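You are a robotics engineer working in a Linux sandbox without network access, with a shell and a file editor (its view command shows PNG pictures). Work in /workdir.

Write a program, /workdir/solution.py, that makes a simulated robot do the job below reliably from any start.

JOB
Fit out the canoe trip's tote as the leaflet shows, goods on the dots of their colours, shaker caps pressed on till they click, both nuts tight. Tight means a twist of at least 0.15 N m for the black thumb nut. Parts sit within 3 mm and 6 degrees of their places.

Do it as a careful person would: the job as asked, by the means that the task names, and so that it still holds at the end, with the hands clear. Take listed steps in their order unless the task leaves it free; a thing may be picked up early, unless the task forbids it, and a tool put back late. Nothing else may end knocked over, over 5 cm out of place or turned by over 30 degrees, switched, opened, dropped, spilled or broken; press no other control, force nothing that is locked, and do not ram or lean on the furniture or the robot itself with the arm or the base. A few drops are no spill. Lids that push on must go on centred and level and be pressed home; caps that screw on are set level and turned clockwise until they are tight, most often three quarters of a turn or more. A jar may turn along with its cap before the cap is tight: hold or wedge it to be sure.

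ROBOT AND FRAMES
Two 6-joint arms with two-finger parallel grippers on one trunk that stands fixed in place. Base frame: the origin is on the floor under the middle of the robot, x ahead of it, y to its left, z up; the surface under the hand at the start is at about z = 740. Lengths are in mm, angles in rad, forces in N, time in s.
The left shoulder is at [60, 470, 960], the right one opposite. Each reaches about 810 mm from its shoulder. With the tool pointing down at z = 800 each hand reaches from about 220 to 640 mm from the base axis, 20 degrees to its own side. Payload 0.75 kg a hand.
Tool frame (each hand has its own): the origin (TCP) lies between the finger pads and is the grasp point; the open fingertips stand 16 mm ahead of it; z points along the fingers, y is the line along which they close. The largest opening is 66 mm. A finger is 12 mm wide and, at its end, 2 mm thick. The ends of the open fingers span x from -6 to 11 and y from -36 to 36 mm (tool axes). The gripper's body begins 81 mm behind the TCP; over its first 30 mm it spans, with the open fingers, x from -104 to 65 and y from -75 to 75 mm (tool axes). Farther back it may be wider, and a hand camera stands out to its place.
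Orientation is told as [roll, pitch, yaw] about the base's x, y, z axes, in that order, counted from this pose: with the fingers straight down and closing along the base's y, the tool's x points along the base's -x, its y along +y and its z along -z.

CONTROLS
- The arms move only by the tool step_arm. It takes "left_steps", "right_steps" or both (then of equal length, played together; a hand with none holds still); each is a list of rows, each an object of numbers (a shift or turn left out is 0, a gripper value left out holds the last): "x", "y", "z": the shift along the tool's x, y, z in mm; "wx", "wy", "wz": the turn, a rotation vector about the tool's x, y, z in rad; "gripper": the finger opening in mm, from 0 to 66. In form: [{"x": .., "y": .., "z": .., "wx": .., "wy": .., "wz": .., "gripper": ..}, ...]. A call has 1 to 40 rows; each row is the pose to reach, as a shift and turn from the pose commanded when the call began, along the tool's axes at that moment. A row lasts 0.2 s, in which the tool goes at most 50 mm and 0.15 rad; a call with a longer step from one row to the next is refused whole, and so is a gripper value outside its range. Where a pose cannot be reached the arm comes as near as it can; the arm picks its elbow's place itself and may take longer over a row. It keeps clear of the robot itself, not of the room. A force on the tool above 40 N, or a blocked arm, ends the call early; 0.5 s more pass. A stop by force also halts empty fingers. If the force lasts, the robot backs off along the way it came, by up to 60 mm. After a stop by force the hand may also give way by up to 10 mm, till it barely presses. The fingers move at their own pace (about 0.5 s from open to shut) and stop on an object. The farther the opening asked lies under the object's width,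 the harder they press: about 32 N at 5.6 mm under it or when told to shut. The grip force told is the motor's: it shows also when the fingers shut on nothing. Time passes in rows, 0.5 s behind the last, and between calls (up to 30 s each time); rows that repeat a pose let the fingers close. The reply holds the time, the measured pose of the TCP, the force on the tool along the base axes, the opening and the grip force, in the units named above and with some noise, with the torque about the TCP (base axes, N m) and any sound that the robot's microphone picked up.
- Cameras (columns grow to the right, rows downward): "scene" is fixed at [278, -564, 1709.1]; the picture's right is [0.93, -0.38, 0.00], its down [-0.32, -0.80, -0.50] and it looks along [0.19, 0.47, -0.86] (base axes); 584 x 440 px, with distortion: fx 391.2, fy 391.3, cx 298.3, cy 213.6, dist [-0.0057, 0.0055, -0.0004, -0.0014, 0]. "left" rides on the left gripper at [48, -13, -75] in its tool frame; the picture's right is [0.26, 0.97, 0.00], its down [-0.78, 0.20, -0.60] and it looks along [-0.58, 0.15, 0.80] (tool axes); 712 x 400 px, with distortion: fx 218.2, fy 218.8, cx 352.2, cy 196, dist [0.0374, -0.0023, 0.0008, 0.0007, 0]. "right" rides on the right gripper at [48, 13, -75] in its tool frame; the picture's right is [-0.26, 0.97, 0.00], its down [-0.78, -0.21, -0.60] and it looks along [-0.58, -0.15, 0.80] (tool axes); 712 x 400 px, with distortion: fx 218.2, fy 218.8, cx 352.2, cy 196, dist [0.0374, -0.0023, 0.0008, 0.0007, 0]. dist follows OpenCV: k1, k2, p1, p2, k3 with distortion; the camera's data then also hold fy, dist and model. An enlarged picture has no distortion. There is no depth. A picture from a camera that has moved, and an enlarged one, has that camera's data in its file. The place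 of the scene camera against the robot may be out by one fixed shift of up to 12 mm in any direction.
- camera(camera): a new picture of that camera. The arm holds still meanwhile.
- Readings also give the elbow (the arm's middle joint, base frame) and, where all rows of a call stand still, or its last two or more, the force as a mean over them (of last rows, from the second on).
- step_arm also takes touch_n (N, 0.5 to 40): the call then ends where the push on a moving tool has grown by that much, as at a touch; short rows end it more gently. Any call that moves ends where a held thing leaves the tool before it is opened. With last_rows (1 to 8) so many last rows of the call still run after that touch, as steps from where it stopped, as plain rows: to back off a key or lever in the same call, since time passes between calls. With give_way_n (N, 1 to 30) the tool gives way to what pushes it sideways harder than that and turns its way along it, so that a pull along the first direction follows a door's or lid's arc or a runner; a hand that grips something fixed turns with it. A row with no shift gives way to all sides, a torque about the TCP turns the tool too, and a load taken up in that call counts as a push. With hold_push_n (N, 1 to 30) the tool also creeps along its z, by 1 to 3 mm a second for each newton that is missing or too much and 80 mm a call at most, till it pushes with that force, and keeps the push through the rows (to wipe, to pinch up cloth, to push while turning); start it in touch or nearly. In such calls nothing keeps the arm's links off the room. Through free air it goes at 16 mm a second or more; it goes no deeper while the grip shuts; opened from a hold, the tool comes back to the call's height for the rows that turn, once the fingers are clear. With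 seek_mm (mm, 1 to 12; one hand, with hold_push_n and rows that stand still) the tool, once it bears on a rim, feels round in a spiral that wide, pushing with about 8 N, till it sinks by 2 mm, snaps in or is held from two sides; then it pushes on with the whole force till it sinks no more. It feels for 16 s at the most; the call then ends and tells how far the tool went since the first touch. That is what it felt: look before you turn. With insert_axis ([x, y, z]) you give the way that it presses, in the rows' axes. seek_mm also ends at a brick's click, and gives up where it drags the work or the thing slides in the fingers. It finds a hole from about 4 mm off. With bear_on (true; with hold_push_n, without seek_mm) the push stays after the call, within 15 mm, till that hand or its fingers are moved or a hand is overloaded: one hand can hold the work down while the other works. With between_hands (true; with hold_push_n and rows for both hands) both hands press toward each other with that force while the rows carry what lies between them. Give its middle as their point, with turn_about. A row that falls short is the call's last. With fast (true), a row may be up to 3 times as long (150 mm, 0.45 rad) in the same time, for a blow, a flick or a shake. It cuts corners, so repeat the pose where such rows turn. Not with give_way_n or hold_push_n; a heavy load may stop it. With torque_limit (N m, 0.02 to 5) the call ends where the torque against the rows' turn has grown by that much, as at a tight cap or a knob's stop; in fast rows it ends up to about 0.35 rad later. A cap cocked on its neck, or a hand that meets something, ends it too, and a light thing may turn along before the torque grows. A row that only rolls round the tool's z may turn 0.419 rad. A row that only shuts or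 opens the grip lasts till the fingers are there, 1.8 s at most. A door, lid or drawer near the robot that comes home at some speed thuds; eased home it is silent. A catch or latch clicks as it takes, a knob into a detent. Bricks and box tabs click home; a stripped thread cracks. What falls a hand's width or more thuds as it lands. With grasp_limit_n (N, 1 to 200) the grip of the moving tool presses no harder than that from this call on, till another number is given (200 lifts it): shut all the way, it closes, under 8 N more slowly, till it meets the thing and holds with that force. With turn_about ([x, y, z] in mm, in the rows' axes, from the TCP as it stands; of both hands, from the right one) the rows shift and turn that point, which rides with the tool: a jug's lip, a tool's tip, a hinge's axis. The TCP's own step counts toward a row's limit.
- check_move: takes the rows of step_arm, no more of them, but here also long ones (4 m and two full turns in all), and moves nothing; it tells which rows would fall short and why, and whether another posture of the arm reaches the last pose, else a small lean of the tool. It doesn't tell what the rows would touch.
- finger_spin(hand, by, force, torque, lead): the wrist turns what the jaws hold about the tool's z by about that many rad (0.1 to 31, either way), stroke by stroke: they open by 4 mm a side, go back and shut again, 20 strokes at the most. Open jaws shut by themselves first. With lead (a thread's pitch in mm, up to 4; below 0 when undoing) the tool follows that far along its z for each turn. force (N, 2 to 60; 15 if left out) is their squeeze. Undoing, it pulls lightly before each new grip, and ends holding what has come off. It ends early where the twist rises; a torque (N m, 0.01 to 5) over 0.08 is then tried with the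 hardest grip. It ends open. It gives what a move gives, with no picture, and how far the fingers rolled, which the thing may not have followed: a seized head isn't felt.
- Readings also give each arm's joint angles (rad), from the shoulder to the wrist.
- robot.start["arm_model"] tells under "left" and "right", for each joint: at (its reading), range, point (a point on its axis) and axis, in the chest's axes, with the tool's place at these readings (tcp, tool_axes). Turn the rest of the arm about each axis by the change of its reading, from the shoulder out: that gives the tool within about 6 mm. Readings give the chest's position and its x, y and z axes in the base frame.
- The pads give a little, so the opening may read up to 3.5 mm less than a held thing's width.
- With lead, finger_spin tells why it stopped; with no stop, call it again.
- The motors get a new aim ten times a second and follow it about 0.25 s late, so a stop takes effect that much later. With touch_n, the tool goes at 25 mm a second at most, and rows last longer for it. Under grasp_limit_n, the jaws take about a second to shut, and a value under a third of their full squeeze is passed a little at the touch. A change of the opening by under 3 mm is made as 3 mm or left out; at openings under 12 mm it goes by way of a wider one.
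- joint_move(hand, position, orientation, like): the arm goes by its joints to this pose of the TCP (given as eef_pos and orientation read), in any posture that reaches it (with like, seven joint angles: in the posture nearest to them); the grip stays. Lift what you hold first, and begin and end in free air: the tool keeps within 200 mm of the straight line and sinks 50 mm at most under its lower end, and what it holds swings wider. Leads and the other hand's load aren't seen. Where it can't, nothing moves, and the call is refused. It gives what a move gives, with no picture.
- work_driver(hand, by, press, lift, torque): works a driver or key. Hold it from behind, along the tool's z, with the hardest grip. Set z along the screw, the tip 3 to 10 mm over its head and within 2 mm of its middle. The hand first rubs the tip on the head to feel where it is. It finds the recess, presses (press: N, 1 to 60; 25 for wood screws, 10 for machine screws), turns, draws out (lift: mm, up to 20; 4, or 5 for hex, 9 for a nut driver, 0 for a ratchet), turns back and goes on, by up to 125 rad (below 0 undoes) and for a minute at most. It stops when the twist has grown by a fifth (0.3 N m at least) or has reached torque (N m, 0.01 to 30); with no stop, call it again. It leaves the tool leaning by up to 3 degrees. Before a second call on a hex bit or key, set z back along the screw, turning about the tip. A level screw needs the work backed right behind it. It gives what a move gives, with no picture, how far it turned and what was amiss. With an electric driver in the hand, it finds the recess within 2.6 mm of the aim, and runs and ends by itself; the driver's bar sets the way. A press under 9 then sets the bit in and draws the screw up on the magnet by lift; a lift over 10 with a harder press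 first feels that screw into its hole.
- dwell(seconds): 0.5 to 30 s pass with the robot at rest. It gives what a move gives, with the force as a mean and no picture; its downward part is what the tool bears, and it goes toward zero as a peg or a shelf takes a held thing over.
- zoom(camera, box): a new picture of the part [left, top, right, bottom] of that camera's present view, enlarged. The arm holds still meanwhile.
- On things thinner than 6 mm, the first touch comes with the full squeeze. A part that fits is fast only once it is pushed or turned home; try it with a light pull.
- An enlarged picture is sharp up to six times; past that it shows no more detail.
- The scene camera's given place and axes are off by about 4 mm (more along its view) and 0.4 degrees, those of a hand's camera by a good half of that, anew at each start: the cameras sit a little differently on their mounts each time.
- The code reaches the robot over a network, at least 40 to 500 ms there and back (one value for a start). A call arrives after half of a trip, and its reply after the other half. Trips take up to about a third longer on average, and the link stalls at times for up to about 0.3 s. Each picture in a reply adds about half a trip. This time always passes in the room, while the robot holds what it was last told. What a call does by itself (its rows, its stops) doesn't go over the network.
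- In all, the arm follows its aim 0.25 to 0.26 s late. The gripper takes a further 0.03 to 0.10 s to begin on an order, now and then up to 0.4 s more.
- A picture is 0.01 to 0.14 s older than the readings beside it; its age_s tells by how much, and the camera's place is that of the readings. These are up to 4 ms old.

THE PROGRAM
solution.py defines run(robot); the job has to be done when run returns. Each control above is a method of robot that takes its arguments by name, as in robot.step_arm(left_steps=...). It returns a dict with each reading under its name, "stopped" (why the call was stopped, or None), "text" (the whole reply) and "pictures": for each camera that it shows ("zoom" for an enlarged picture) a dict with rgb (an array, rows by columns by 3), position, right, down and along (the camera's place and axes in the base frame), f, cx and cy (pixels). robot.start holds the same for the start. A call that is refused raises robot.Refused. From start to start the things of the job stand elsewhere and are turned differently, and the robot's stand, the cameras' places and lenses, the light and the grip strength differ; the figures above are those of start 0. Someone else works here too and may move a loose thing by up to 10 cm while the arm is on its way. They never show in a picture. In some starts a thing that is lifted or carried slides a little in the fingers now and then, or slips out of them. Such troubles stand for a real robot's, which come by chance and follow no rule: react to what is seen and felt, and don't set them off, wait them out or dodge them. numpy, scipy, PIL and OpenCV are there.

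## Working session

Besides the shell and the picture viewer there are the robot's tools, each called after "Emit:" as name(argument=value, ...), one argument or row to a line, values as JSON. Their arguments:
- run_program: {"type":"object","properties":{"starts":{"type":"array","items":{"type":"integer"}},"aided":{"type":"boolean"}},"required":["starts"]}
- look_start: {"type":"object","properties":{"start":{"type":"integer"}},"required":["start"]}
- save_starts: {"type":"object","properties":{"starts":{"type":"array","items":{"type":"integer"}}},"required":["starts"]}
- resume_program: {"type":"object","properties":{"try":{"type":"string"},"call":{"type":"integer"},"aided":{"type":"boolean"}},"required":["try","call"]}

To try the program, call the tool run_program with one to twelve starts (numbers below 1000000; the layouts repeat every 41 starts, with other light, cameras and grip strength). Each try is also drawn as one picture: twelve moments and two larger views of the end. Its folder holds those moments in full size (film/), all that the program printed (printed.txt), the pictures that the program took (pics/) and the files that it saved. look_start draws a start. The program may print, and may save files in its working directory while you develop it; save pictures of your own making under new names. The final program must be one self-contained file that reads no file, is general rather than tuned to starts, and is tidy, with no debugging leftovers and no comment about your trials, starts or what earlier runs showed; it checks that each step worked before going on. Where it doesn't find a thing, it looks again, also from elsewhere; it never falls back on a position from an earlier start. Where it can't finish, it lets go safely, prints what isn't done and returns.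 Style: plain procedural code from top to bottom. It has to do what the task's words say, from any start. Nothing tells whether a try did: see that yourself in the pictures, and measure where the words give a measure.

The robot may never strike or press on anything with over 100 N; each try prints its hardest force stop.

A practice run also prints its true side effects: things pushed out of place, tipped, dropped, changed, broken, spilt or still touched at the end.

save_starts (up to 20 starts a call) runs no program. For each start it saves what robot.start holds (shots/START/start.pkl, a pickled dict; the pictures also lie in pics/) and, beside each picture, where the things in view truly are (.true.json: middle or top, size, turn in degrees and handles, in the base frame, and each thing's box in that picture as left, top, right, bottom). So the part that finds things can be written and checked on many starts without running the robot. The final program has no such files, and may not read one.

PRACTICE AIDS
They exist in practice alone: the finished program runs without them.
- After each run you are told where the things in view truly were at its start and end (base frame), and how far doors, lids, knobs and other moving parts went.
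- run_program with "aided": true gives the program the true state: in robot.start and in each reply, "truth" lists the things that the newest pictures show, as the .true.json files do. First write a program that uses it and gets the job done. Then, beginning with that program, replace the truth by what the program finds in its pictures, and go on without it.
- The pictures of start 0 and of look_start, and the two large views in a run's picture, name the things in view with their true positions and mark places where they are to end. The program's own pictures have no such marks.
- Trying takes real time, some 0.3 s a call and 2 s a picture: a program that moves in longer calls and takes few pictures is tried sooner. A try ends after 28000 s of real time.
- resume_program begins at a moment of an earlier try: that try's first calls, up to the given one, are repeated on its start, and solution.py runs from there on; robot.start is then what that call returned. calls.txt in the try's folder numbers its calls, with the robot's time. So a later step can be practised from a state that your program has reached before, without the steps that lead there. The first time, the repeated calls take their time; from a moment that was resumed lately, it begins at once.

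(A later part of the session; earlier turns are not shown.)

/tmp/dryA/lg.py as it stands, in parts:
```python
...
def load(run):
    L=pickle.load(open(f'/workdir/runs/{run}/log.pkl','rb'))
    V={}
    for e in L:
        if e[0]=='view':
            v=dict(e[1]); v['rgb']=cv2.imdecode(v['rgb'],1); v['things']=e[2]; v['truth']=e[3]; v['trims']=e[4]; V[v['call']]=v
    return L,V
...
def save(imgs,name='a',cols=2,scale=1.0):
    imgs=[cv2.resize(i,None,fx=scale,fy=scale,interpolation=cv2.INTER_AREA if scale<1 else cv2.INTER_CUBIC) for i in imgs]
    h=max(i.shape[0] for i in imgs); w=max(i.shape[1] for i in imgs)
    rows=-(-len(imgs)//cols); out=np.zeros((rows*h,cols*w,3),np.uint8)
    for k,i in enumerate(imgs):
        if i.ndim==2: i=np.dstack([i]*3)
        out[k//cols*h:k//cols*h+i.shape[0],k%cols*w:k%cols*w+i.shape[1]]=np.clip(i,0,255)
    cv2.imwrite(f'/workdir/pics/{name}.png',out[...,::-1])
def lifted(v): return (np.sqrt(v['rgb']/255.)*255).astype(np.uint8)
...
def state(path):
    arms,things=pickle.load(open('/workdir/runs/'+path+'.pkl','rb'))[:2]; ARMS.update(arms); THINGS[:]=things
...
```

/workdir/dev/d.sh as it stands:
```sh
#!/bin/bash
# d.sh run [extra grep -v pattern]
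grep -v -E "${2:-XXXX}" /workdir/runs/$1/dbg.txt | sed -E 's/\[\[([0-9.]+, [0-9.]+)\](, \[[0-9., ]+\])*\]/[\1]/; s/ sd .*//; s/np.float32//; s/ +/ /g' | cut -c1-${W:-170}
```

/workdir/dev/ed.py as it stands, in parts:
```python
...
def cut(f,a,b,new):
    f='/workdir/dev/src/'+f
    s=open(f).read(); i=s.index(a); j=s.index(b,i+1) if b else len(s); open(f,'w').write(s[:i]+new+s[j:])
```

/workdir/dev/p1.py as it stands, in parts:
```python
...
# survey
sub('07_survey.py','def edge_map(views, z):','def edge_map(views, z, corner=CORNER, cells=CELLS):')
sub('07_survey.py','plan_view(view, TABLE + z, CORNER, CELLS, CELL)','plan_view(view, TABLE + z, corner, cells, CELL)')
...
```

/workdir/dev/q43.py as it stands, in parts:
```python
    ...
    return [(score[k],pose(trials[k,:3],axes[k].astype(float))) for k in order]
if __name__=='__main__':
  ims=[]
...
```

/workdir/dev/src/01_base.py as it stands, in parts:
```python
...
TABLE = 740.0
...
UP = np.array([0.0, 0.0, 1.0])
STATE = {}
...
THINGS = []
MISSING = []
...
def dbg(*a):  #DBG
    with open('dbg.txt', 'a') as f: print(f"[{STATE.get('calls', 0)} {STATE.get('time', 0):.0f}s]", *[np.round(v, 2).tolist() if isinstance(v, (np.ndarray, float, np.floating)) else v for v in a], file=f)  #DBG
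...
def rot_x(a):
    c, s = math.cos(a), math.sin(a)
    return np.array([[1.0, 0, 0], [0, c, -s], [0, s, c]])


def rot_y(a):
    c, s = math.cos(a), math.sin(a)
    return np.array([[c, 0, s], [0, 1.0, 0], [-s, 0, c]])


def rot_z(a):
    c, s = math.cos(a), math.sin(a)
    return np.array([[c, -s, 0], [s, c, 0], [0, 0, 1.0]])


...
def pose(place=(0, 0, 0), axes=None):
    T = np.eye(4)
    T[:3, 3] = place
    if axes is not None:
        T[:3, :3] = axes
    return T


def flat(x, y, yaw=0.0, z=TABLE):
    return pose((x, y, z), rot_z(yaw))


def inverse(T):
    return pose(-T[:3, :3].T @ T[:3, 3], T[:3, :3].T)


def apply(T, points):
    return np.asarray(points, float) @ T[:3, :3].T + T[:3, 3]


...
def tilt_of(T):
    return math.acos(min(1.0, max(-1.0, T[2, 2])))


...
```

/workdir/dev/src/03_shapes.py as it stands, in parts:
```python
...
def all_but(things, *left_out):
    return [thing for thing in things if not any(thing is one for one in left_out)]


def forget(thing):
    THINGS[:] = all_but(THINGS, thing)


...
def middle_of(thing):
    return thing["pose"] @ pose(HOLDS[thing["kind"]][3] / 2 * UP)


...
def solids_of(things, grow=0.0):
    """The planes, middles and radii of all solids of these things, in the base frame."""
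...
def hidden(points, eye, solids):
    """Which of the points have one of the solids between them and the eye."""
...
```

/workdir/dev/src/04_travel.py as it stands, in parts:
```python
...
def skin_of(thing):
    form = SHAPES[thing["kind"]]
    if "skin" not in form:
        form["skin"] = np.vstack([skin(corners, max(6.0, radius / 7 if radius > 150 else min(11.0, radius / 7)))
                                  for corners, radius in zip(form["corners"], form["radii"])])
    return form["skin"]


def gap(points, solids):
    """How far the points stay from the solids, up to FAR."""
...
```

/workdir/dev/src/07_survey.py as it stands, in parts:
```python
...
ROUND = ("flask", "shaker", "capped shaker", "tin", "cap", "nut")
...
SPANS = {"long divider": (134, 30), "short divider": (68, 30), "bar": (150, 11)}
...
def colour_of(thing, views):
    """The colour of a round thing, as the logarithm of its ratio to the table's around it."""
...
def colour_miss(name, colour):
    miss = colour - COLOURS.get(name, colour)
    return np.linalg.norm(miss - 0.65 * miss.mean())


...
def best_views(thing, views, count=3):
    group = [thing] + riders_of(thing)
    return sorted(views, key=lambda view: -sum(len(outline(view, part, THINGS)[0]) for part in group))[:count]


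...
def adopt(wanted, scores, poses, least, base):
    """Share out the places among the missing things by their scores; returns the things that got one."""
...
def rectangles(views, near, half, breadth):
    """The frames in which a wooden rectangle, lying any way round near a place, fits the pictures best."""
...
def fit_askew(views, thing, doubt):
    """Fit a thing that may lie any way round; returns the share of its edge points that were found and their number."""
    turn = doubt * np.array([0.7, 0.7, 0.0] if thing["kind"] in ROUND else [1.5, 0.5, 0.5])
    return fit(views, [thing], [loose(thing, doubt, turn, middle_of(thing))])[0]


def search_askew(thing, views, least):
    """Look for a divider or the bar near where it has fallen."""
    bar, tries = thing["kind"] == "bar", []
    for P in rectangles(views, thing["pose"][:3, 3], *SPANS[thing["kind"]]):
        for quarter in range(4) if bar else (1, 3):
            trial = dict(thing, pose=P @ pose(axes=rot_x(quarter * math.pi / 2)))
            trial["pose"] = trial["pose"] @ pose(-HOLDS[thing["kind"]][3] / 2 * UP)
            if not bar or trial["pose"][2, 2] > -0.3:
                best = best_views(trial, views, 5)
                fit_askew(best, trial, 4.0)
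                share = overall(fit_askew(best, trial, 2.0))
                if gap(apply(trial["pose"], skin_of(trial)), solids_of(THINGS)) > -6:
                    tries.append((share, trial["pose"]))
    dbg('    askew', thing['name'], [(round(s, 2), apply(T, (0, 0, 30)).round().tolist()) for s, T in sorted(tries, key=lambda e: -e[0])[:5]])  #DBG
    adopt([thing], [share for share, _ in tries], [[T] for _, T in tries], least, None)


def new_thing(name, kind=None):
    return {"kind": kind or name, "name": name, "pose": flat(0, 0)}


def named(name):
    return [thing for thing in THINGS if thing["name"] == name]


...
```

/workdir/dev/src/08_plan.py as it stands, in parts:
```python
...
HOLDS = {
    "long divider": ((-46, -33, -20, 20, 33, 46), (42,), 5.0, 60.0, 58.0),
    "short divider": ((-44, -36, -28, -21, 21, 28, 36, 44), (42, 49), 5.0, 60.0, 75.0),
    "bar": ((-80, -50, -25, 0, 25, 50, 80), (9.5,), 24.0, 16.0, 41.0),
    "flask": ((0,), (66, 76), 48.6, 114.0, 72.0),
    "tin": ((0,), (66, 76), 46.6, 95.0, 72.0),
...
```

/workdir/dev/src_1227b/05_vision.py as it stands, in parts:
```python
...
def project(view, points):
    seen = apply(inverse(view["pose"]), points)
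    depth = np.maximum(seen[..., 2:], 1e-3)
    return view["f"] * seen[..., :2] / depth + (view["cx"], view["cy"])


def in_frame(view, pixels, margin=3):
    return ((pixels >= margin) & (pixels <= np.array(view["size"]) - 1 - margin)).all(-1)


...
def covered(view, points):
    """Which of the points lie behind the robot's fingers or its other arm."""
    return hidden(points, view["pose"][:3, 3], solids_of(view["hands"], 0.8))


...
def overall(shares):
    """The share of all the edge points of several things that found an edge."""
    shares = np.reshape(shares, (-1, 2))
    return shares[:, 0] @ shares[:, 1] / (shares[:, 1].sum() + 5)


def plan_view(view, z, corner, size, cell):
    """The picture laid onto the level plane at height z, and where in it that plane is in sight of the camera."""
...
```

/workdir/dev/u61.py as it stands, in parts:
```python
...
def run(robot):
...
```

```bash
cd /workdir/dev; cat > q48.py <<'E'
from lg import *
def near(run,c,lo,hi,n=2,half=90):
    L,V=load(run); c=np.array(c,float); vs=[V[k] for k in V if lo<k<=hi]
    ok=sorted([v for v in vs if in_frame(v,project(v,c[None]),30).all() and not covered(v,c[None]).any()],key=lambda v:np.linalg.norm(v['pose'][:3,3]-c)); ims=[]
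    for v in ok[:n]:
        p=project(v,c); h=half*v['f']/np.linalg.norm(v['pose'][:3,3]-c)
        im=cv2.warpAffine(lifted(v),np.array([[130/h,0,130-p[0]*130/h],[0,130/h,130-p[1]*130/h]]),(260,260),flags=cv2.INTER_CUBIC); cv2.putText(im,run[-3:]+' '+str(v['call']),(2,12),0,0.4,(255,0,0),1); ims.append(im)
    return ims
if __name__=='__main__':
    save(near('055_start129',(359,-119,786),233,277,3)+near('055_start129',(520,239,756),233,277,2,160)+near('055_start133',(321,-137,764),213,258,2,60)+near('055_start133',(519,-251,764),213,258,2)+near('055_start129',(413,560,745),602,605,1,30),'a',5)
E
python3 q48.py;  ./d.sh 055_start129 | sed -n '/604 1211s/,$p' | grep -vE "settle|search |gripped|askew long| fit " | head -16
```

```text
[604 1211s] closely nut 0.7699999809265137 157 [413.4, 560.12, 739.69, -0.43, -0.81, -36.08]
[604 1211s] closely nut 0.7200000286102295 122 [413.68, 559.75, 754.54, -171.02, 55.71, 1.79]
[606 1216s] closely long divider 0.8100000023841858 536 [525.86, 203.43, 744.03, 1.45, 95.34, 151.38]
[606 1216s] closely long divider 0.6000000238418579 541 [527.11, 257.7, 769.41, -1.82, -151.37, 95.93]
[611 1228s] closely chili shaker 0.2800000011920929 344 [355.73, -113.75, 738.85, -2.56, 1.69, 42.68]
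[611 1228s] closely chili shaker 0.28999999165534973 207 [357.98, -114.31, 823.23, -167.62, -65.5, 2.15]
[611 1228s] pick up chili shaker right [-0.53, 0.31, 13.91, 15.69, -4.2, 149.29] 47.8 [357.48, -115.01, 809.33, -101.37, 138.07, 11.22]
[613 1232s] TROUBLE the chili shaker isn't where it was ['carry_out', 'set_right', 'pick_up', 'grasp', 'look_before_grasp']
[613 1232s] KEEP trouble612
[657 1291s] either way match tin 0.39 other 0.39 [364.15, -108.47] [0.04, -1.0] 0.79
[657 1291s] either way chili shaker 0.4 other 0.4 [364.77, -112.08] [-0.02, 1.0] 0.14
[657 1291s] either way match tin 0.28 other 0.25 [525.93, 410.82] [1.0, -0.02] 0.19
[657 1291s] either way chili shaker 0.27 other 0.25 [533.69, 411.09] [1.0, -0.02] 0.75
[657 1291s] either way match tin 0.21 other 0.21 [346.99, 620.56] [-0.01, -1.0] 0.36
[657 1291s] either way chili shaker 0.21 other 0.19 [347.71, 627.49] [0.01, 1.0] 0.86
[657 1291s] either way match tin 0.31 other 0.27 [432.88, 266.61] [0.01, -1.0] 0.1
```

View /workdir/pics/a.png

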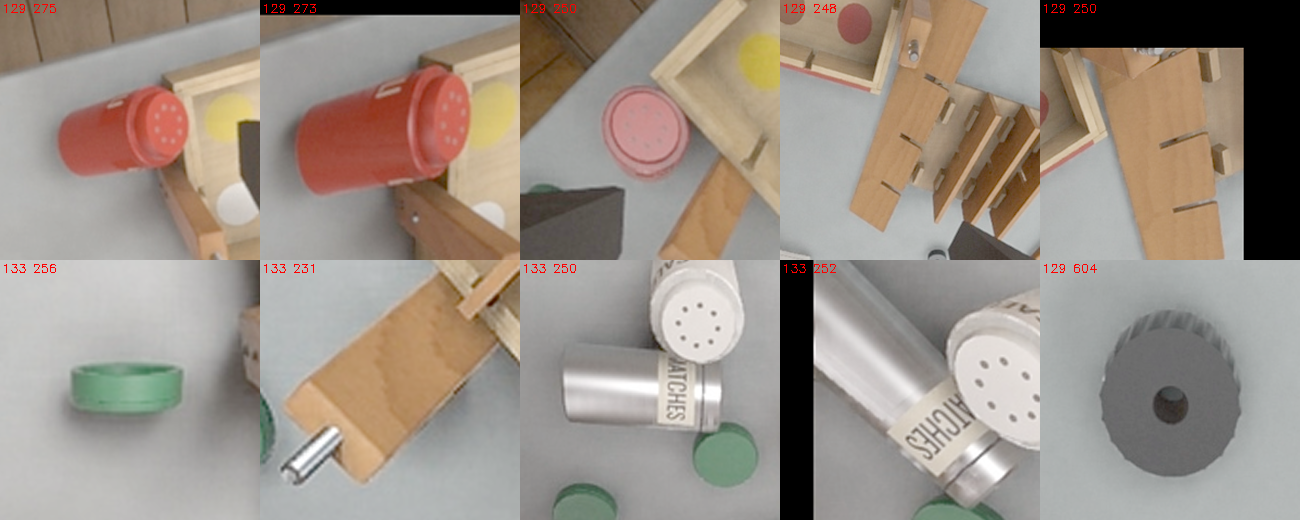

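```bash
cd /workdir/dev; cat > p5.py <<'E'
from ed import *
cut('07_survey.py','def search_askew(thing, views, least):','def new_thing','''def strange_places(views, near):
    """The places around near where the views show something other than the table and the known things."""
    corner, total, count = near[:2] - 300, 0, 1.5
    points = np.column_stack([np.mgrid[:120, :120].T.reshape(-1, 2) * 5.0 + corner, np.full(120 * 120, TABLE + 24)])
    solids = solids_of(all_but(THINGS, *named("table")), 3.0)
    for view in views:
        eye, (image, seen) = view["pose"][:3, 3], plan_view(view, TABLE + 24, corner, (120, 120), 5.0)
        behind = eye + (points - eye) * (eye[2] - TABLE) / (eye[2] - TABLE - 24)
        x, y, _ = apply(inverse(named("table")[0]["pose"]), behind).T
        seen &= (~hidden(behind, eye, solids) & (x > 5) & (x < 600) & (np.abs(y) < 645)).reshape(seen.shape)
        if seen.any():
            colour = 2 * np.log(image + 8)
            colour -= np.median(colour[seen], axis=0)
            colour -= 0.5 * colour.mean(2, keepdims=True)
            total, count = total + seen * np.minimum(1, np.linalg.norm(colour, axis=2) / 0.3), count + seen
    field = gaussian_filter(total / count, 2.5)
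    peaks = np.flatnonzero(field == cv2.dilate(field, np.ones((15, 15))))
    STATE['field'] = field  #DBG
    return points[peaks[np.argsort(-field.flat[peaks])[:4]]]


def guesses_for(thing, views):
    """Frames in which the middle of a fallen thing might lie."""
    kind, near = thing["kind"], thing["pose"][:3, 3]
    if kind in SPANS:
        return [T for P in rectangles(views, near, *SPANS[kind]) for quarter in (range(4) if kind == "bar" else (1, 3))
                for T in [P @ pose(axes=rot_x(quarter * math.pi / 2))] if kind != "bar" or T[2, 2] > -0.3]
    _, _, width, top, _ = HOLDS[kind]
    return [pose((x, y, TABLE + (width * math.sin(tilt) + top * abs(math.cos(tilt))) / 2), rot_z(turn) @ rot_y(tilt))
            for x, y, _ in strange_places(views, near) for tilt in np.linspace(0, math.pi, 9)
            for turn in np.linspace(0, 2 * math.pi, 1 + int(15 * math.sin(tilt)), endpoint=False)]


def search_askew(thing, views, least):
    """Look for a thing near where it has fallen, lying or leaning any way round."""
    trials = [dict(thing, pose=T @ pose(-HOLDS[thing["kind"]][3] / 2 * UP)) for T in guesses_for(thing, views)]
    solids = solids_of(THINGS)
    for doubt, keep in ((4.0 if thing["kind"] in SPANS else 9.0, 24), (4.0, 8), (2.0, 1)):
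        for trial in trials:
            trial["score"] = overall(fit_askew(best_views(trial, views, 4), trial, doubt))
            trial["score"] += 0.03 * min(0.0, gap(apply(trial["pose"], skin_of(trial)), solids) + 3)
            if thing["kind"] in ROUND:
                trial["score"] -= 0.6 * max(0.0, colour_miss(thing["name"], colour_of(trial, views)) - 0.25)
        trials.sort(key=lambda trial: -trial["score"])
        dbg('    askew', thing['name'], [(round(float(t['score']), 2), middle_of(t)[:3, 3].round().tolist(), round(math.degrees(tilt_of(t['pose'])))) for t in trials[:3]])  #DBG
        del trials[keep:]
    adopt([thing], [trial["score"] for trial in trials], [[trial["pose"]] for trial in trials], least, None)


''')
E
python3 p5.py; ./build.sh ulib.py; cat > q49.py <<'E'
from lg import *
import time
ims=[]
for run,lo,hi,name,truth,pick in [('055_start129',233,277,'chili shaker',(359,-119,786),0),('055_start133',213,258,'match tin',(519,-251,764),0),('055_start133',213,258,'cap',(321,-137,764),(328,-152))]:
    L,V=load(run); vs=[V[c] for c in V if lo<c<=hi][:20]; state(run+'/dropped')
    t=min(named(name),key=lambda t:np.linalg.norm(t['pose'][:2,3]-pick)); forget(t)
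    later=V[[c for c in V if c>hi][0]]['things']; THINGS[:]=[dict(x) for x in later if x['name']!=name or name=='cap']
    MISSING[:]=[t]; t0=time.time(); print(strange_places(vs,t['pose'][:3,3])[:,:2].round().tolist()); ims.append(STATE['field'].T[::-1,::-1]*255)
    search_askew(t,vs,0.5); print(name,truth,round(time.time()-t0))
save(ims,'a',3,2)
E
python3 q49.py
```

```text
2806 ../solution.py
[[370.0, -136.0], [545.0, -306.0], [665.0, -326.0], [610.0, -461.0]]
    askew chili shaker [(0.8, [361.0, -123.0, 785.0], 39), (0.62, [362.0, -130.0, 779.0], 142), (0.55, [363.0, -129.0, 776.0], 138)]
    askew chili shaker [(0.83, [361.0, -123.0, 785.0], 38), (0.8, [360.0, -124.0, 785.0], 40), (0.79, [361.0, -123.0, 785.0], 38)]
    askew chili shaker [(0.82, [361.0, -123.0, 785.0], 38), (0.81, [360.0, -124.0, 786.0], 40), (0.81, [360.0, -124.0, 785.0], 40)]
chili shaker (359, -119, 786) 47
[[336.0, -216.0], [756.0, -526.0], [521.0, -251.0], [451.0, -71.0]]
    askew match tin [(0.64, [520.0, -254.0, 760.0], 91), (0.56, [516.0, -257.0, 767.0], 97), (0.47, [520.0, -255.0, 760.0], 87)]
    askew match tin [(0.64, [520.0, -254.0, 760.0], 91), (0.63, [520.0, -255.0, 761.0], 92), (0.48, [519.0, -255.0, 760.0], 87)]
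    askew match tin [(0.64, [520.0, -254.0, 760.0], 91), (0.64, [520.0, -254.0, 760.0], 91), (0.47, [519.0, -255.0, 760.0], 87)]
match tin (519, -251, 764) 47
[[488.0, -262.0], [603.0, -452.0], [583.0, -372.0], [573.0, -172.0]]
    askew cap [(0.43, [496.0, -262.0, 764.0], 64), (0.41, [504.0, -260.0, 759.0], 116), (0.33, [499.0, -264.0, 757.0], 104)]
    askew cap [(0.42, [505.0, -259.0, 758.0], 115), (0.35, [496.0, -262.0, 765.0], 63), (0.32, [505.0, -242.0, 765.0], 86)]
    askew cap [(0.42, [496.0, -262.0, 765.0], 64), (0.4, [505.0, -259.0, 758.0], 115), (0.33, [499.0, -264.0, 757.0], 104)]
cap (321, -137, 764) 31
```

View /workdir/pics/a.png

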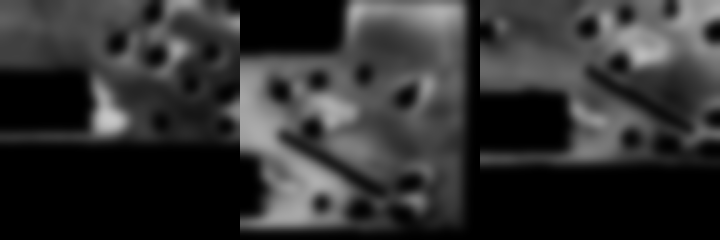

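```bash
cd /workdir/dev; ls; wc -l src/*.py; cat build.sh; cat d.sh; cat ed.py
```

```text
build.sh
cal1.py
cal2.py
d.sh
dry.py
dry2.py
dry3.py
e1.py
e2.py
e3.py
e4.py
e5.py
e6.py
e7.py
e8.py
ed.py
final_1227a.py
flaskviews.pkl
geo.py
kfit.py
kin.py
lay.py
lg.py
lib0.py
lint.py
meas1.py
meas2.py
mont.py
mv0.py
mv1.py
o1.txt
o2.txt
p1.py
p2.py
p3.py
p4.py
p5.py
plt.py
pnp.py
q1.py
q2.py
q20.py
q21.py
q22.py
q23.py
q24.py
q25.py
q26.py
q27.py
q28.py
q29.py
q3.py
q30.py
q31.py
q32.py
q33.py
q34.py
q35.py
q36.py
q37.py
q38.py
q39.py
q4.py
q40.py
q41.py
q42.py
q43.py
q44.py
q45.py
q46.py
q47.py
q48.py
q49.py
q5.py
q6.py
q7.py
q8.py
q9.py
src
src_0226a
src_1226b
src_1226c
src_1226d
src_1226e
src_1227a
src_1227b
sv1.py
sv2.py
sv3.py
t1.py
t2.py
t3.py
t4.py
t5.py
t6.py
t7.py
t8.py
u1.py
u2.py
u3.py
u30.py
u31.py
u32.py
u4.py
u40.py
u41.py
u5.py
u50.py
u51.py
u52.py
u53.py
u6.py
u60.py
u61.py
ulib.py
wrap.py
   203 src/01_base.py
   188 src/02_motion.py
   267 src/03_shapes.py
   167 src/04_travel.py
   233 src/05_vision.py
   184 src/06_calib.py
   368 src/07_survey.py
   256 src/08_plan.py
   325 src/09_handle.py
   287 src/10_arrange.py
   288 src/11_steps.py
  2766 total
#!/bin/bash
# build.sh [test.py]  -> debug build with the given run();   build.sh final -> stripped
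cd /workdir/dev
if [ "$1" = final ]; then cat src/*.py | grep -v '#DBG$' > ../solution.py
else cat src/*.py $1 > ../solution.py; fi
python3 -m py_compile ../solution.py && wc -l ../solution.py
#!/bin/bash
# d.sh run [extra grep -v pattern]
grep -v -E "${2:-XXXX}" /workdir/runs/$1/dbg.txt | sed -E 's/\[\[([0-9.]+, [0-9.]+)\](, \[[0-9., ]+\])*\]/[\1]/; s/ sd .*//; s/np.float32//; s/ +/ /g' | cut -c1-${W:-170}
def sub(f,a,b):
    f='/workdir/dev/src/'+f if '/' not in f else f
    s=open(f).read(); assert s.count(a)>=1,(f,a); open(f,'w').write(s.replace(a,b,1))
def cut(f,a,b,new):
    f='/workdir/dev/src/'+f
    s=open(f).read(); i=s.index(a); j=s.index(b,i+1) if b else len(s); open(f,'w').write(s[:i]+new+s[j:])
```

```bash
cd /workdir/dev; cat src/07_survey.py
```

```text
# ---------------------------------------------------------------- finding the loose things

SURVEY = (((250, 430), (280, 460), 0.0), ((330, 330), (470, 600), 0.9), ((330, 440), (470, 450), 0.0),
          ((410, 400), (690, 430), 0.0), ((370, 470), (480, 240), -1.1), ((390, 200), (700, 130), -0.1),
          ((340, 170), (500, 130), 0.0), ((330, 130), (390, -20), -0.9), ((260, 240), (390, 220), 0.0),
          ((270, 140), (290, 130), 0.0))


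def survey_views(attempt):
    """Pictures of the whole table from both hands; each attempt looks from other places."""
    views = []
    for hand in HANDS:
        s = SIDE[hand]
        for (ex, ey), (x, y), yaw in SURVEY:
            eye = np.array([ex, s * ey, 1160.0]) + 60 * min(attempt, 1) * heading(s * (2.1 * attempt - 0.5))
            T = lookout(hand, (x, s * y, TABLE), eye, s * yaw)
            q = joints_for(hand, T)
            if q is not None:
                sweep(hand, [q], 40.0)
                views.append(snap(hand, apply(T, [(x, y, 350) for x in (-70, 150) for y in (-300, 300)])))
            else: dbg('survey pose out of reach', hand, ex, ey)  #DBG
        park(hand)
    return views


CELL = 2.0
CORNER = (170.0, -760.0)
CELLS = (350, 760)
ROUND = ("flask", "shaker", "capped shaker", "tin", "cap", "nut")
YAWS = {"table": (2, 0.25), "leaflet": (20, 1), "tote": (60, 1.5), "rack": (15, 1), "bar": (90, 1.5),
        **{kind: (0, 1) for kind in ROUND}}
SPANS = {"long divider": (134, 30), "short divider": (68, 30), "bar": (150, 11)}
COLOURS = {
    "oil flask": (0.17, 0.02, -0.80), "syrup flask": (0.11, -0.39, -0.92), "soap flask": (-0.63, -0.31, -0.02),
    "match tin": (-0.34, -0.34, -0.35), "salt shaker": (0.04, 0.01, -0.02), "pepper shaker": (-0.96, -0.99, -1.0),
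    "cinnamon shaker": (-0.28, -0.71, -1.02), "chili shaker": (-0.15, -0.94, -1.02),
    "cap": (-0.70, -0.20, -0.52), "nut": (-0.75, -0.78, -0.75),
}
PATTERNS = {
    "table": {0: SHAPES["table"]["edges"]},
    "leaflet": {0: edge((0, -212, 0), (0, 212, 0)), 84: edge((48.5, -202, 0), (48.5, 202, 0))},
    "tote": {52: np.vstack([edge((-x, -y, 0), (x, -y, 0), (x, y, 0), (-x, y, 0), (-x, -y, 0))
                            for x, y in ((139.5, 73.5), (129.5, 63.5))])},
    "long divider": {60: np.vstack([edge((-134, y, 0), (134, y, 0)) for y in (-2.5, 2.5)])},
    "short divider": {60: np.vstack([edge((-68, y, 0), (68, y, 0)) for y in (-2.5, 2.5)])},
    "bar": {14: np.vstack([edge((-134, y, 0), (134, y, 0)) for y in (-11, 11)]
                          + [ring(x, 0, 0, r) for x in (-STUD_X, STUD_X) for r in (13, 13, 4, 4)])},
    "nut": {14: np.vstack([ring(0, 0, 0, 13.5), ring(0, 0, 0, 3.5)])},
    "cap": {14: ring(0, 0, 0, 23.2)},
    "shaker": {74: ring(0, 0, 0, 23.9), 84: ring(0, 0, 0, 18)},
    "flask": {88: ring(0, 0, 0, 24.3), 114: ring(0, 0, 0, 13.7)},
    "capped shaker": {89: ring(0, 0, 0, 23.2)},
    "tin": {95: ring(0, 0, 0, 22.6)},
}


def edge_map(views, z, corner=CORNER, cells=CELLS):
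    """Where the views agree on an edge in the plane z over the table, as twice its angle in a complex number."""
    total, count = 0, 0.7
    for view in views:
        image, seen = plan_view(view, TABLE + z, corner, cells, CELL)
        slope = (cv2.Sobel(image, -1, 1, 0) + 1j * cv2.Sobel(image, -1, 0, 1)) / 8
        doubled = (slope ** 2).sum(2)
        seen = cv2.erode(seen.astype(np.uint8), np.ones((3, 3)))
        total, count = total + seen * doubled / (np.abs(doubled) + 3.0 ** 2), count + seen
    return (total / count).astype(np.complex64)


def pattern_of(thing):
    if thing["kind"] != "rack":
        return PATTERNS[thing["kind"]]
    seats = [(inverse(thing["pose"]) @ rider["pose"], PATTERNS[rider["kind"]][60]) for rider in riders_of(thing)]
    return {68: np.vstack([rows + (*seat[:2, 3], 0, 0, 0, 0) for seat, rows in seats])}


def matches(maps, views, pattern, yaws, count):
    """The best few level poses for a thing, by how well its pattern of edges lies on the maps."""
    best, turn = -1.0, 0.0
    for yaw in yaws:
        score = 0.0
        for z, rows in pattern.items():
            if z not in maps:
                maps[z] = edge_map(views, z)
            points, along = rows[:, :3] @ rot_z(yaw).T / CELL, rows[:, 3:] @ rot_z(yaw).T
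            half = np.abs(points[:, :2]).max(0).astype(int) + 2
            doubled = -(along[:, 0] + 1j * along[:, 1]) ** 2 / len(rows) / len(pattern)
            for part in (np.real, np.imag):
                kernel = np.zeros(2 * half[::-1] + 1, np.float32)
                np.add.at(kernel, tuple((np.rint(points[:, :2]).astype(int) + half).T[::-1]), part(doubled))
                score = score + cv2.filter2D(part(maps[z]).copy(), -1, kernel, borderType=cv2.BORDER_CONSTANT)
        best, turn = np.maximum(best, score), np.where(score > best, yaw, turn)
    peaks = np.argwhere(best == cv2.dilate(best, np.ones((15, 15))))
    peaks = peaks[np.argsort(-best[tuple(peaks.T)])[:count]]
    return [(best[j, i], flat(CORNER[0] + CELL * i, CORNER[1] + CELL * j, turn[j, i])) for j, i in peaks]


def colour_of(thing, views):
    """The colour of a round thing, as the logarithm of its ratio to the table's around it."""
    bands = {"nut": ((14.4,), 9), "cap": ((14,), 15), "flask": ((25, 45, 93), 24)}
    heights, radius = bands.get(thing["kind"], ((15, 30, 42), 23.9))
    turns = np.arange(24) * math.pi / 12
    points = apply(thing["pose"], [(*((20 if z == 93 else radius) * heading(a))[:2], z)
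                                   for z in heights for a in turns])
    around = apply(flat(*footing(thing)[:2, 3]), [r * heading(a) for r in (45, 70, 95) for a in turns])
    solids, ratios = solids_of(all_but(THINGS, thing) + [thing], -0.5), []
    for view in views:
        colours = []
        for places in (points, around):
            pixels = project(view, places)
            keep = in_frame(view, pixels) & ~hidden(places, view["pose"][:3, 3], solids) & ~covered(view, places)
            colours.append(2 * np.log(sampled(toned(view), pixels[keep][None])[0] + 8) if keep.sum() > 5 else None)
        if colours[0] is not None and colours[1] is not None:
            ratios.extend(colours[0] - np.median(colours[1], axis=0))
    return np.median(ratios, axis=0) if ratios else np.full(3, 9.0)


def colour_miss(name, colour):
    miss = colour - COLOURS.get(name, colour)
    return np.linalg.norm(miss - 0.65 * miss.mean())


def has_room(thing, T):
    """Whether the thing at T would rest on the table or on something known, and be clear of all else."""
    for table in named("table"):
        x, y, _ = apply(inverse(table["pose"]) @ T, (0, 0, 0))
        if x < (300 if thing["kind"] == "leaflet" else 5) or abs(y) > 645:
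            return False
    solids = solids_of(all_but(THINGS, thing, *named("table"), *riders_of(thing)))
    return (gap(apply(T, 0.8 * skin_of(thing) + UP), solids) > 0
            and (T[2, 3] < TABLE + 1 or gap(apply(T, [-2 * UP]), solids) < 0))


def best_views(thing, views, count=3):
    group = [thing] + riders_of(thing)
    return sorted(views, key=lambda view: -sum(len(outline(view, part, THINGS)[0]) for part in group))[:count]


def refine(thing, views):
    """Fit a thing on the table to the pictures that show most of it; returns how well it fits."""
    shift, turn = (4, 3.0) if lies(thing) else (2, 0.0 if thing["kind"] in ROUND else 0.7)
    entry = loose(thing, (shift, shift, 0.3), (0, 0, turn), footing(thing))
    return overall(fit(best_views(thing, views), [thing] + riders_of(thing), [entry], reach=8))


def adopt(wanted, scores, poses, least, base):
    """Share out the places among the missing things by their scores; returns the things that got one."""
    scores, found = np.reshape(scores, (-1, len(wanted))), []
    for row, column in zip(*linear_sum_assignment(scores, maximize=True)):
        if scores[row, column] > least:
            found.append(wanted[column])
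            put(wanted[column], poses[row][column])
            wanted[column]["on"] = base
    THINGS.extend(found)
    MISSING[:] = all_but(MISSING, *found)
    return found


def search(kind, views, maps, least, floor):
    """Look for the missing things of one kind at that height over the table."""
    wanted, scores, poses = [thing for thing in MISSING if thing["kind"] == kind], [], []
    most, step = YAWS[kind]
    yaws = yaw_of(wanted[0]["pose"]) + np.radians(np.arange(-most, most + step / 2, step))
    pattern = {z + floor: rows for z, rows in pattern_of(wanted[0]).items()}
    for score, T in matches(maps, views, pattern, yaws, len(wanted) + 24):
        T = shifted(T, floor * UP)
        if score <= least or len(poses) >= len(wanted) + 2 or kind != "table" and not has_room(wanted[0], T):
            continue
        trial, misses = {"kind": kind, "pose": T}, [0.0] * len(wanted)
        if kind in ROUND and refine(trial, views) < 0.3:
            continue
        if kind in ROUND and not floor:
            colour = colour_of(trial, views)
            misses = [colour_miss(thing["name"], colour) for thing in wanted]
        scores.append([score - 0.6 * max(0.0, miss - 0.15) for miss in misses])
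        poses.append([T] * len(wanted))
    dbg('    search', kind, floor, np.array([max(row) for row in scores]))  #DBG
    for thing in adopt(wanted, scores, poses, least, named("tote")[0] if floor else None):
        refine(thing, views)


def either_way(thing, T, views, asides=(0,)):
    """Fit a good that lies near T, with its top toward either end; returns the best score and pose.

    It is looked for all along its axis, and at these distances beside that.
    """
    trial = dict(thing, pose=T)
    views = best_views(trial, views)
    for step, sides in ((11, asides), (6, (0,))):
        tries = []
        for start in (trial["pose"], upside_down(trial)):
            for along, aside in itertools.product(range(-45, 46, step), sides):
                trial["pose"] = start @ pose((0, aside, along))
                tries.append((refine(trial, views), trial["pose"]))
        share, trial["pose"] = max(tries, key=lambda entry: entry[0])
    dbg('    either way', thing['name'], share, 'other', max(s for s, P in tries if P[:3, 2] @ trial['pose'][:3, 2] < 0), footing(trial)[:2, 3], trial['pose'][:2, 2], colour_miss(thing["name"], colour_of(trial, views)))  #DBG
    return share - 0.6 * max(0.0, colour_miss(thing["name"], colour_of(trial, views)) - 0.2), trial["pose"]


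def search_fallen(views, maps, least):
    """Look for the missing goods lying on their sides on the table."""
    wanted, tries = [thing for thing in MISSING if thing["name"] in GOODS], []
    pattern = {24: np.vstack([edge((-42, y, 0), (42, y, 0)) for y in (-25.5, 25.5)]
                             + [edge((x, -20, 0), (x, 20, 0)) for x in (-42, 42)])}
    taken = all_but(THINGS, *named("table"))
    for _, P in matches(maps, views, pattern, np.radians(range(0, 180, 5)), 80) if wanted else ():
        trial = {"kind": "shaker", "pose": on_its_side("shaker", P)}
        core = apply(trial["pose"], 0.8 * skin_of(trial) + 8 * UP)
        if len(tries) < len(wanted) + 6 and on_table([P[:3, 3]], -10, 690) and gap(core, solids_of(taken)) > 0:
            tries.append([either_way(thing, on_its_side(thing["kind"], P), views, (-20, -10, 0, 10, 20))
                          for thing in wanted])
            if max(score for score, _ in tries[-1]) > least:
                taken.append(trial)
    for thing in adopt(wanted, [[score for score, _ in row] for row in tries],
                       [[T for _, T in row] for row in tries], least, None) if tries else ():
        thing["askew"] = True


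def wood_map(views, z, corner, cells):
    """Where the views show the reddish wood of the dividers in the plane z over the table, from -1 to 1."""
    total, count = 0, 0.7
    for view in views:
        image, seen = plan_view(view, TABLE + z, corner, cells, CELL)
        here, all_over = (2 * np.log((part[..., 0] + 8) / (part[..., 2] + 8))
                          for part in (image, toned(view)[::8, ::8]))
        total, count = total + seen * np.tanh((here - np.percentile(all_over, 20) - 0.75) / 0.2), count + seen
    return total / count


def rectangles(views, near, half, breadth):
    """The frames in which a wooden rectangle, lying any way round near a place, fits the pictures best."""
    rng, cell, corner = np.random.default_rng(5), np.array([CELL, CELL, 5.0]), np.array([*(near[:2] - 260), TABLE])
    edges, wood = (np.array([layer(views, z, corner, (260, 260)) for z in range(0, 125, 5)]).T
                   for layer in (edge_map, wood_map))
    for planes, middle, radius in zip(*solids_of(all_but(THINGS, *named("table")))):
        box = tuple(slice(*np.clip((mid + np.array([-6 - radius, radius + 6]) - low) / step, 0, size).astype(int))
                    for mid, low, step, size in zip(middle, corner, cell, edges.shape))
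        depth = ((np.moveaxis(np.mgrid[box], 0, -1) * cell + corner) @ planes[:, :3].T + planes[:, 3]).max(-1)
        edges[box][depth < 5] = 0
        wood[box] = np.minimum(wood[box], np.select([depth < 0, depth < 5], [-2, 0], 1))
    rim = edge(*[(x * half, y * breadth, 0) for x, y in ((-1, -1), (1, -1), (1, 1), (-1, 1), (-1, -1))])
    rim = rim[::len(rim) // 40]
    guesses, spread = np.array([[*near[:2], TABLE + 30, 0, 0, 0]]), np.array([70, 70, 20, 9, 0.2, 9])
    for blur, count, keep in ((5, 120000, 2000), (4, 60000, 600), (3, 30000, 200), (2, 20000, 80), (1.5, 15000, 16)):
        trials = np.vstack([guesses, rng.choice(guesses, count) + spread * rng.normal(size=(count, 6))])
        axes = Rotation.from_euler("ZYX", trials[:, 3:]).as_matrix()
        outer, inner = ((rim[:, :3] * shrink @ axes.transpose(0, 2, 1) + trials[:, None, :3] - corner) / cell
                        for shrink in (1.0, (0.9, 0.6, 0.0)))
        field = gaussian_filter(edges, (blur / CELL, blur / CELL, 0)) * blur / 2
        on_rim, within = (volume.take(np.ravel_multi_index(np.rint(points).astype(int).T, volume.shape, "clip").T)
                          for volume, points in ((field, outer), (wood, inner)))
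        score = ((0.4 * within - (on_rim * ((axes[:, 0] - 1j * axes[:, 1]) @ rim[:, 3:].T) ** 2).real).mean(1)
                 + 0.15 * np.minimum(0, outer[..., 2].min(1)))
        order = np.argsort(-score)
        order = order[np.sort(np.unique(trials[order, :3] // (36 / blur), axis=0, return_index=True)[1])][:keep]
        guesses, spread = trials[order], blur * np.array([1.2, 1.2, 1, 1.5 / half, 1.5 / half, 1.5 / breadth])
    return [pose(trials[k, :3], axes[k]) for k in order]


def fit_askew(views, thing, doubt):
    """Fit a thing that may lie any way round; returns the share of its edge points that were found and their number."""
    turn = doubt * np.array([0.7, 0.7, 0.0] if thing["kind"] in ROUND else [1.5, 0.5, 0.5])
    return fit(views, [thing], [loose(thing, doubt, turn, middle_of(thing))])[0]


def strange_places(views, near):
    """The places around near where the views show something other than the table and the known things."""
    corner, total, count = near[:2] - 300, 0, 1.5
    points = np.column_stack([np.mgrid[:120, :120].T.reshape(-1, 2) * 5.0 + corner, np.full(120 * 120, TABLE + 24)])
    solids = solids_of(all_but(THINGS, *named("table")), 3.0)
    for view in views:
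        eye, (image, seen) = view["pose"][:3, 3], plan_view(view, TABLE + 24, corner, (120, 120), 5.0)
        behind = eye + (points - eye) * (eye[2] - TABLE) / (eye[2] - TABLE - 24)
        x, y, _ = apply(inverse(named("table")[0]["pose"]), behind).T
        seen &= (~hidden(behind, eye, solids) & (x > 5) & (x < 600) & (np.abs(y) < 645)).reshape(seen.shape)
        if seen.any():
            colour = 2 * np.log(image + 8)
            colour -= np.median(colour[seen], axis=0)
            colour -= 0.5 * colour.mean(2, keepdims=True)
            total, count = total + seen * np.minimum(1, np.linalg.norm(colour, axis=2) / 0.3), count + seen
    field = gaussian_filter(total / count, 2.5)
    peaks = np.flatnonzero(field == cv2.dilate(field, np.ones((15, 15))))
    STATE['field'] = field  #DBG
    return points[peaks[np.argsort(-field.flat[peaks])[:4]]]


def guesses_for(thing, views):
    """Frames in which the middle of a fallen thing might lie."""
    kind, near = thing["kind"], thing["pose"][:3, 3]
    if kind in SPANS:
        return [T for P in rectangles(views, near, *SPANS[kind]) for quarter in (range(4) if kind == "bar" else (1, 3))
                for T in [P @ pose(axes=rot_x(quarter * math.pi / 2))] if kind != "bar" or T[2, 2] > -0.3]
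    _, _, width, top, _ = HOLDS[kind]
    return [pose((x, y, TABLE + (width * math.sin(tilt) + top * abs(math.cos(tilt))) / 2), rot_z(turn) @ rot_y(tilt))
            for x, y, _ in strange_places(views, near) for tilt in np.linspace(0, math.pi, 9)
            for turn in np.linspace(0, 2 * math.pi, 1 + int(15 * math.sin(tilt)), endpoint=False)]


def search_askew(thing, views, least):
    """Look for a thing near where it has fallen, lying or leaning any way round."""
    trials = [dict(thing, pose=T @ pose(-HOLDS[thing["kind"]][3] / 2 * UP)) for T in guesses_for(thing, views)]
    solids = solids_of(THINGS)
    for doubt, keep in ((4.0 if thing["kind"] in SPANS else 9.0, 24), (4.0, 8), (2.0, 1)):
        for trial in trials:
            trial["score"] = overall(fit_askew(best_views(trial, views, 4), trial, doubt))
            trial["score"] += 0.03 * min(0.0, gap(apply(trial["pose"], skin_of(trial)), solids) + 3)
            if thing["kind"] in ROUND:
                trial["score"] -= 0.6 * max(0.0, colour_miss(thing["name"], colour_of(trial, views)) - 0.25)
        trials.sort(key=lambda trial: -trial["score"])
        dbg('    askew', thing['name'], [(round(float(t['score']), 2), middle_of(t)[:3, 3].round().tolist(), round(math.degrees(tilt_of(t['pose'])))) for t in trials[:3]])  #DBG
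        del trials[keep:]
    adopt([thing], [trial["score"] for trial in trials], [[trial["pose"]] for trial in trials], least, None)


def new_thing(name, kind=None):
    return {"kind": kind or name, "name": name, "pose": flat(0, 0)}


def named(name):
    return [thing for thing in THINGS if thing["name"] == name]


def survey(views):
    """Find the missing things on the table or in the tote, with more pictures from elsewhere while some don't show."""
    for attempt in range(3):
        views, maps = views + (survey_views(attempt) if attempt else []), {}
        for least in (0.52, 0.36):
            for kind in YAWS:
                floors = [0.0]
                if kind in ROUND and named("tote") and riders_of(named("tote")[0]):
                    floors += {round(P[2, 3] - TABLE) for P in perches()} if kind in ("cap", "nut") else [FLOOR]
                for floor in floors:
                    if any(thing["kind"] == kind for thing in MISSING):
                        search(kind, views, maps, least, floor)
            if any("in hand" in thing for thing in THINGS + MISSING):
                search_fallen(views, maps, least + 0.08)
            for thing in [thing for thing in MISSING if thing["kind"] in SPANS and thing.get("askew")]:
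                search_askew(thing, views, least + 0.17)
        if not MISSING:
            return
    raise Trouble("not to be found: " + ", ".join(thing["name"] for thing in MISSING))


def find_all():
    """Find everything that the job needs, and what stands around it."""
    rack = new_thing("rack")
    for y in RACK_ROWS:
        THINGS.append(dict(new_thing("short divider" if y else "long divider"), on=rack, pose=flat(0, y, z=TABLE + 8)))
    MISSING.extend([new_thing("table"), new_thing("leaflet"), rack, new_thing("bar")])
    MISSING.extend(new_thing(name, kind) for name, (kind, *_) in GOODS.items())
    MISSING.extend(new_thing(name) for name in ["cap"] * 4 + ["nut"] * 2)
    survey(survey_views(0))


def loose_things():
    return [thing for thing in THINGS if thing["kind"] in HOLDS and not thing.get("on")]


def find_again():
    """Find anew all that stands loose on the table, or has left the fingers."""
    views = survey_views(0)
    for thing in loose_things():
        lose(thing)
    for thing in named("tote") + named("rack"):
        if (thing["kind"] == "tote" or riders_of(thing)) and refine(thing, views) < 0.4:
            lose(thing)
    survey(views)
```

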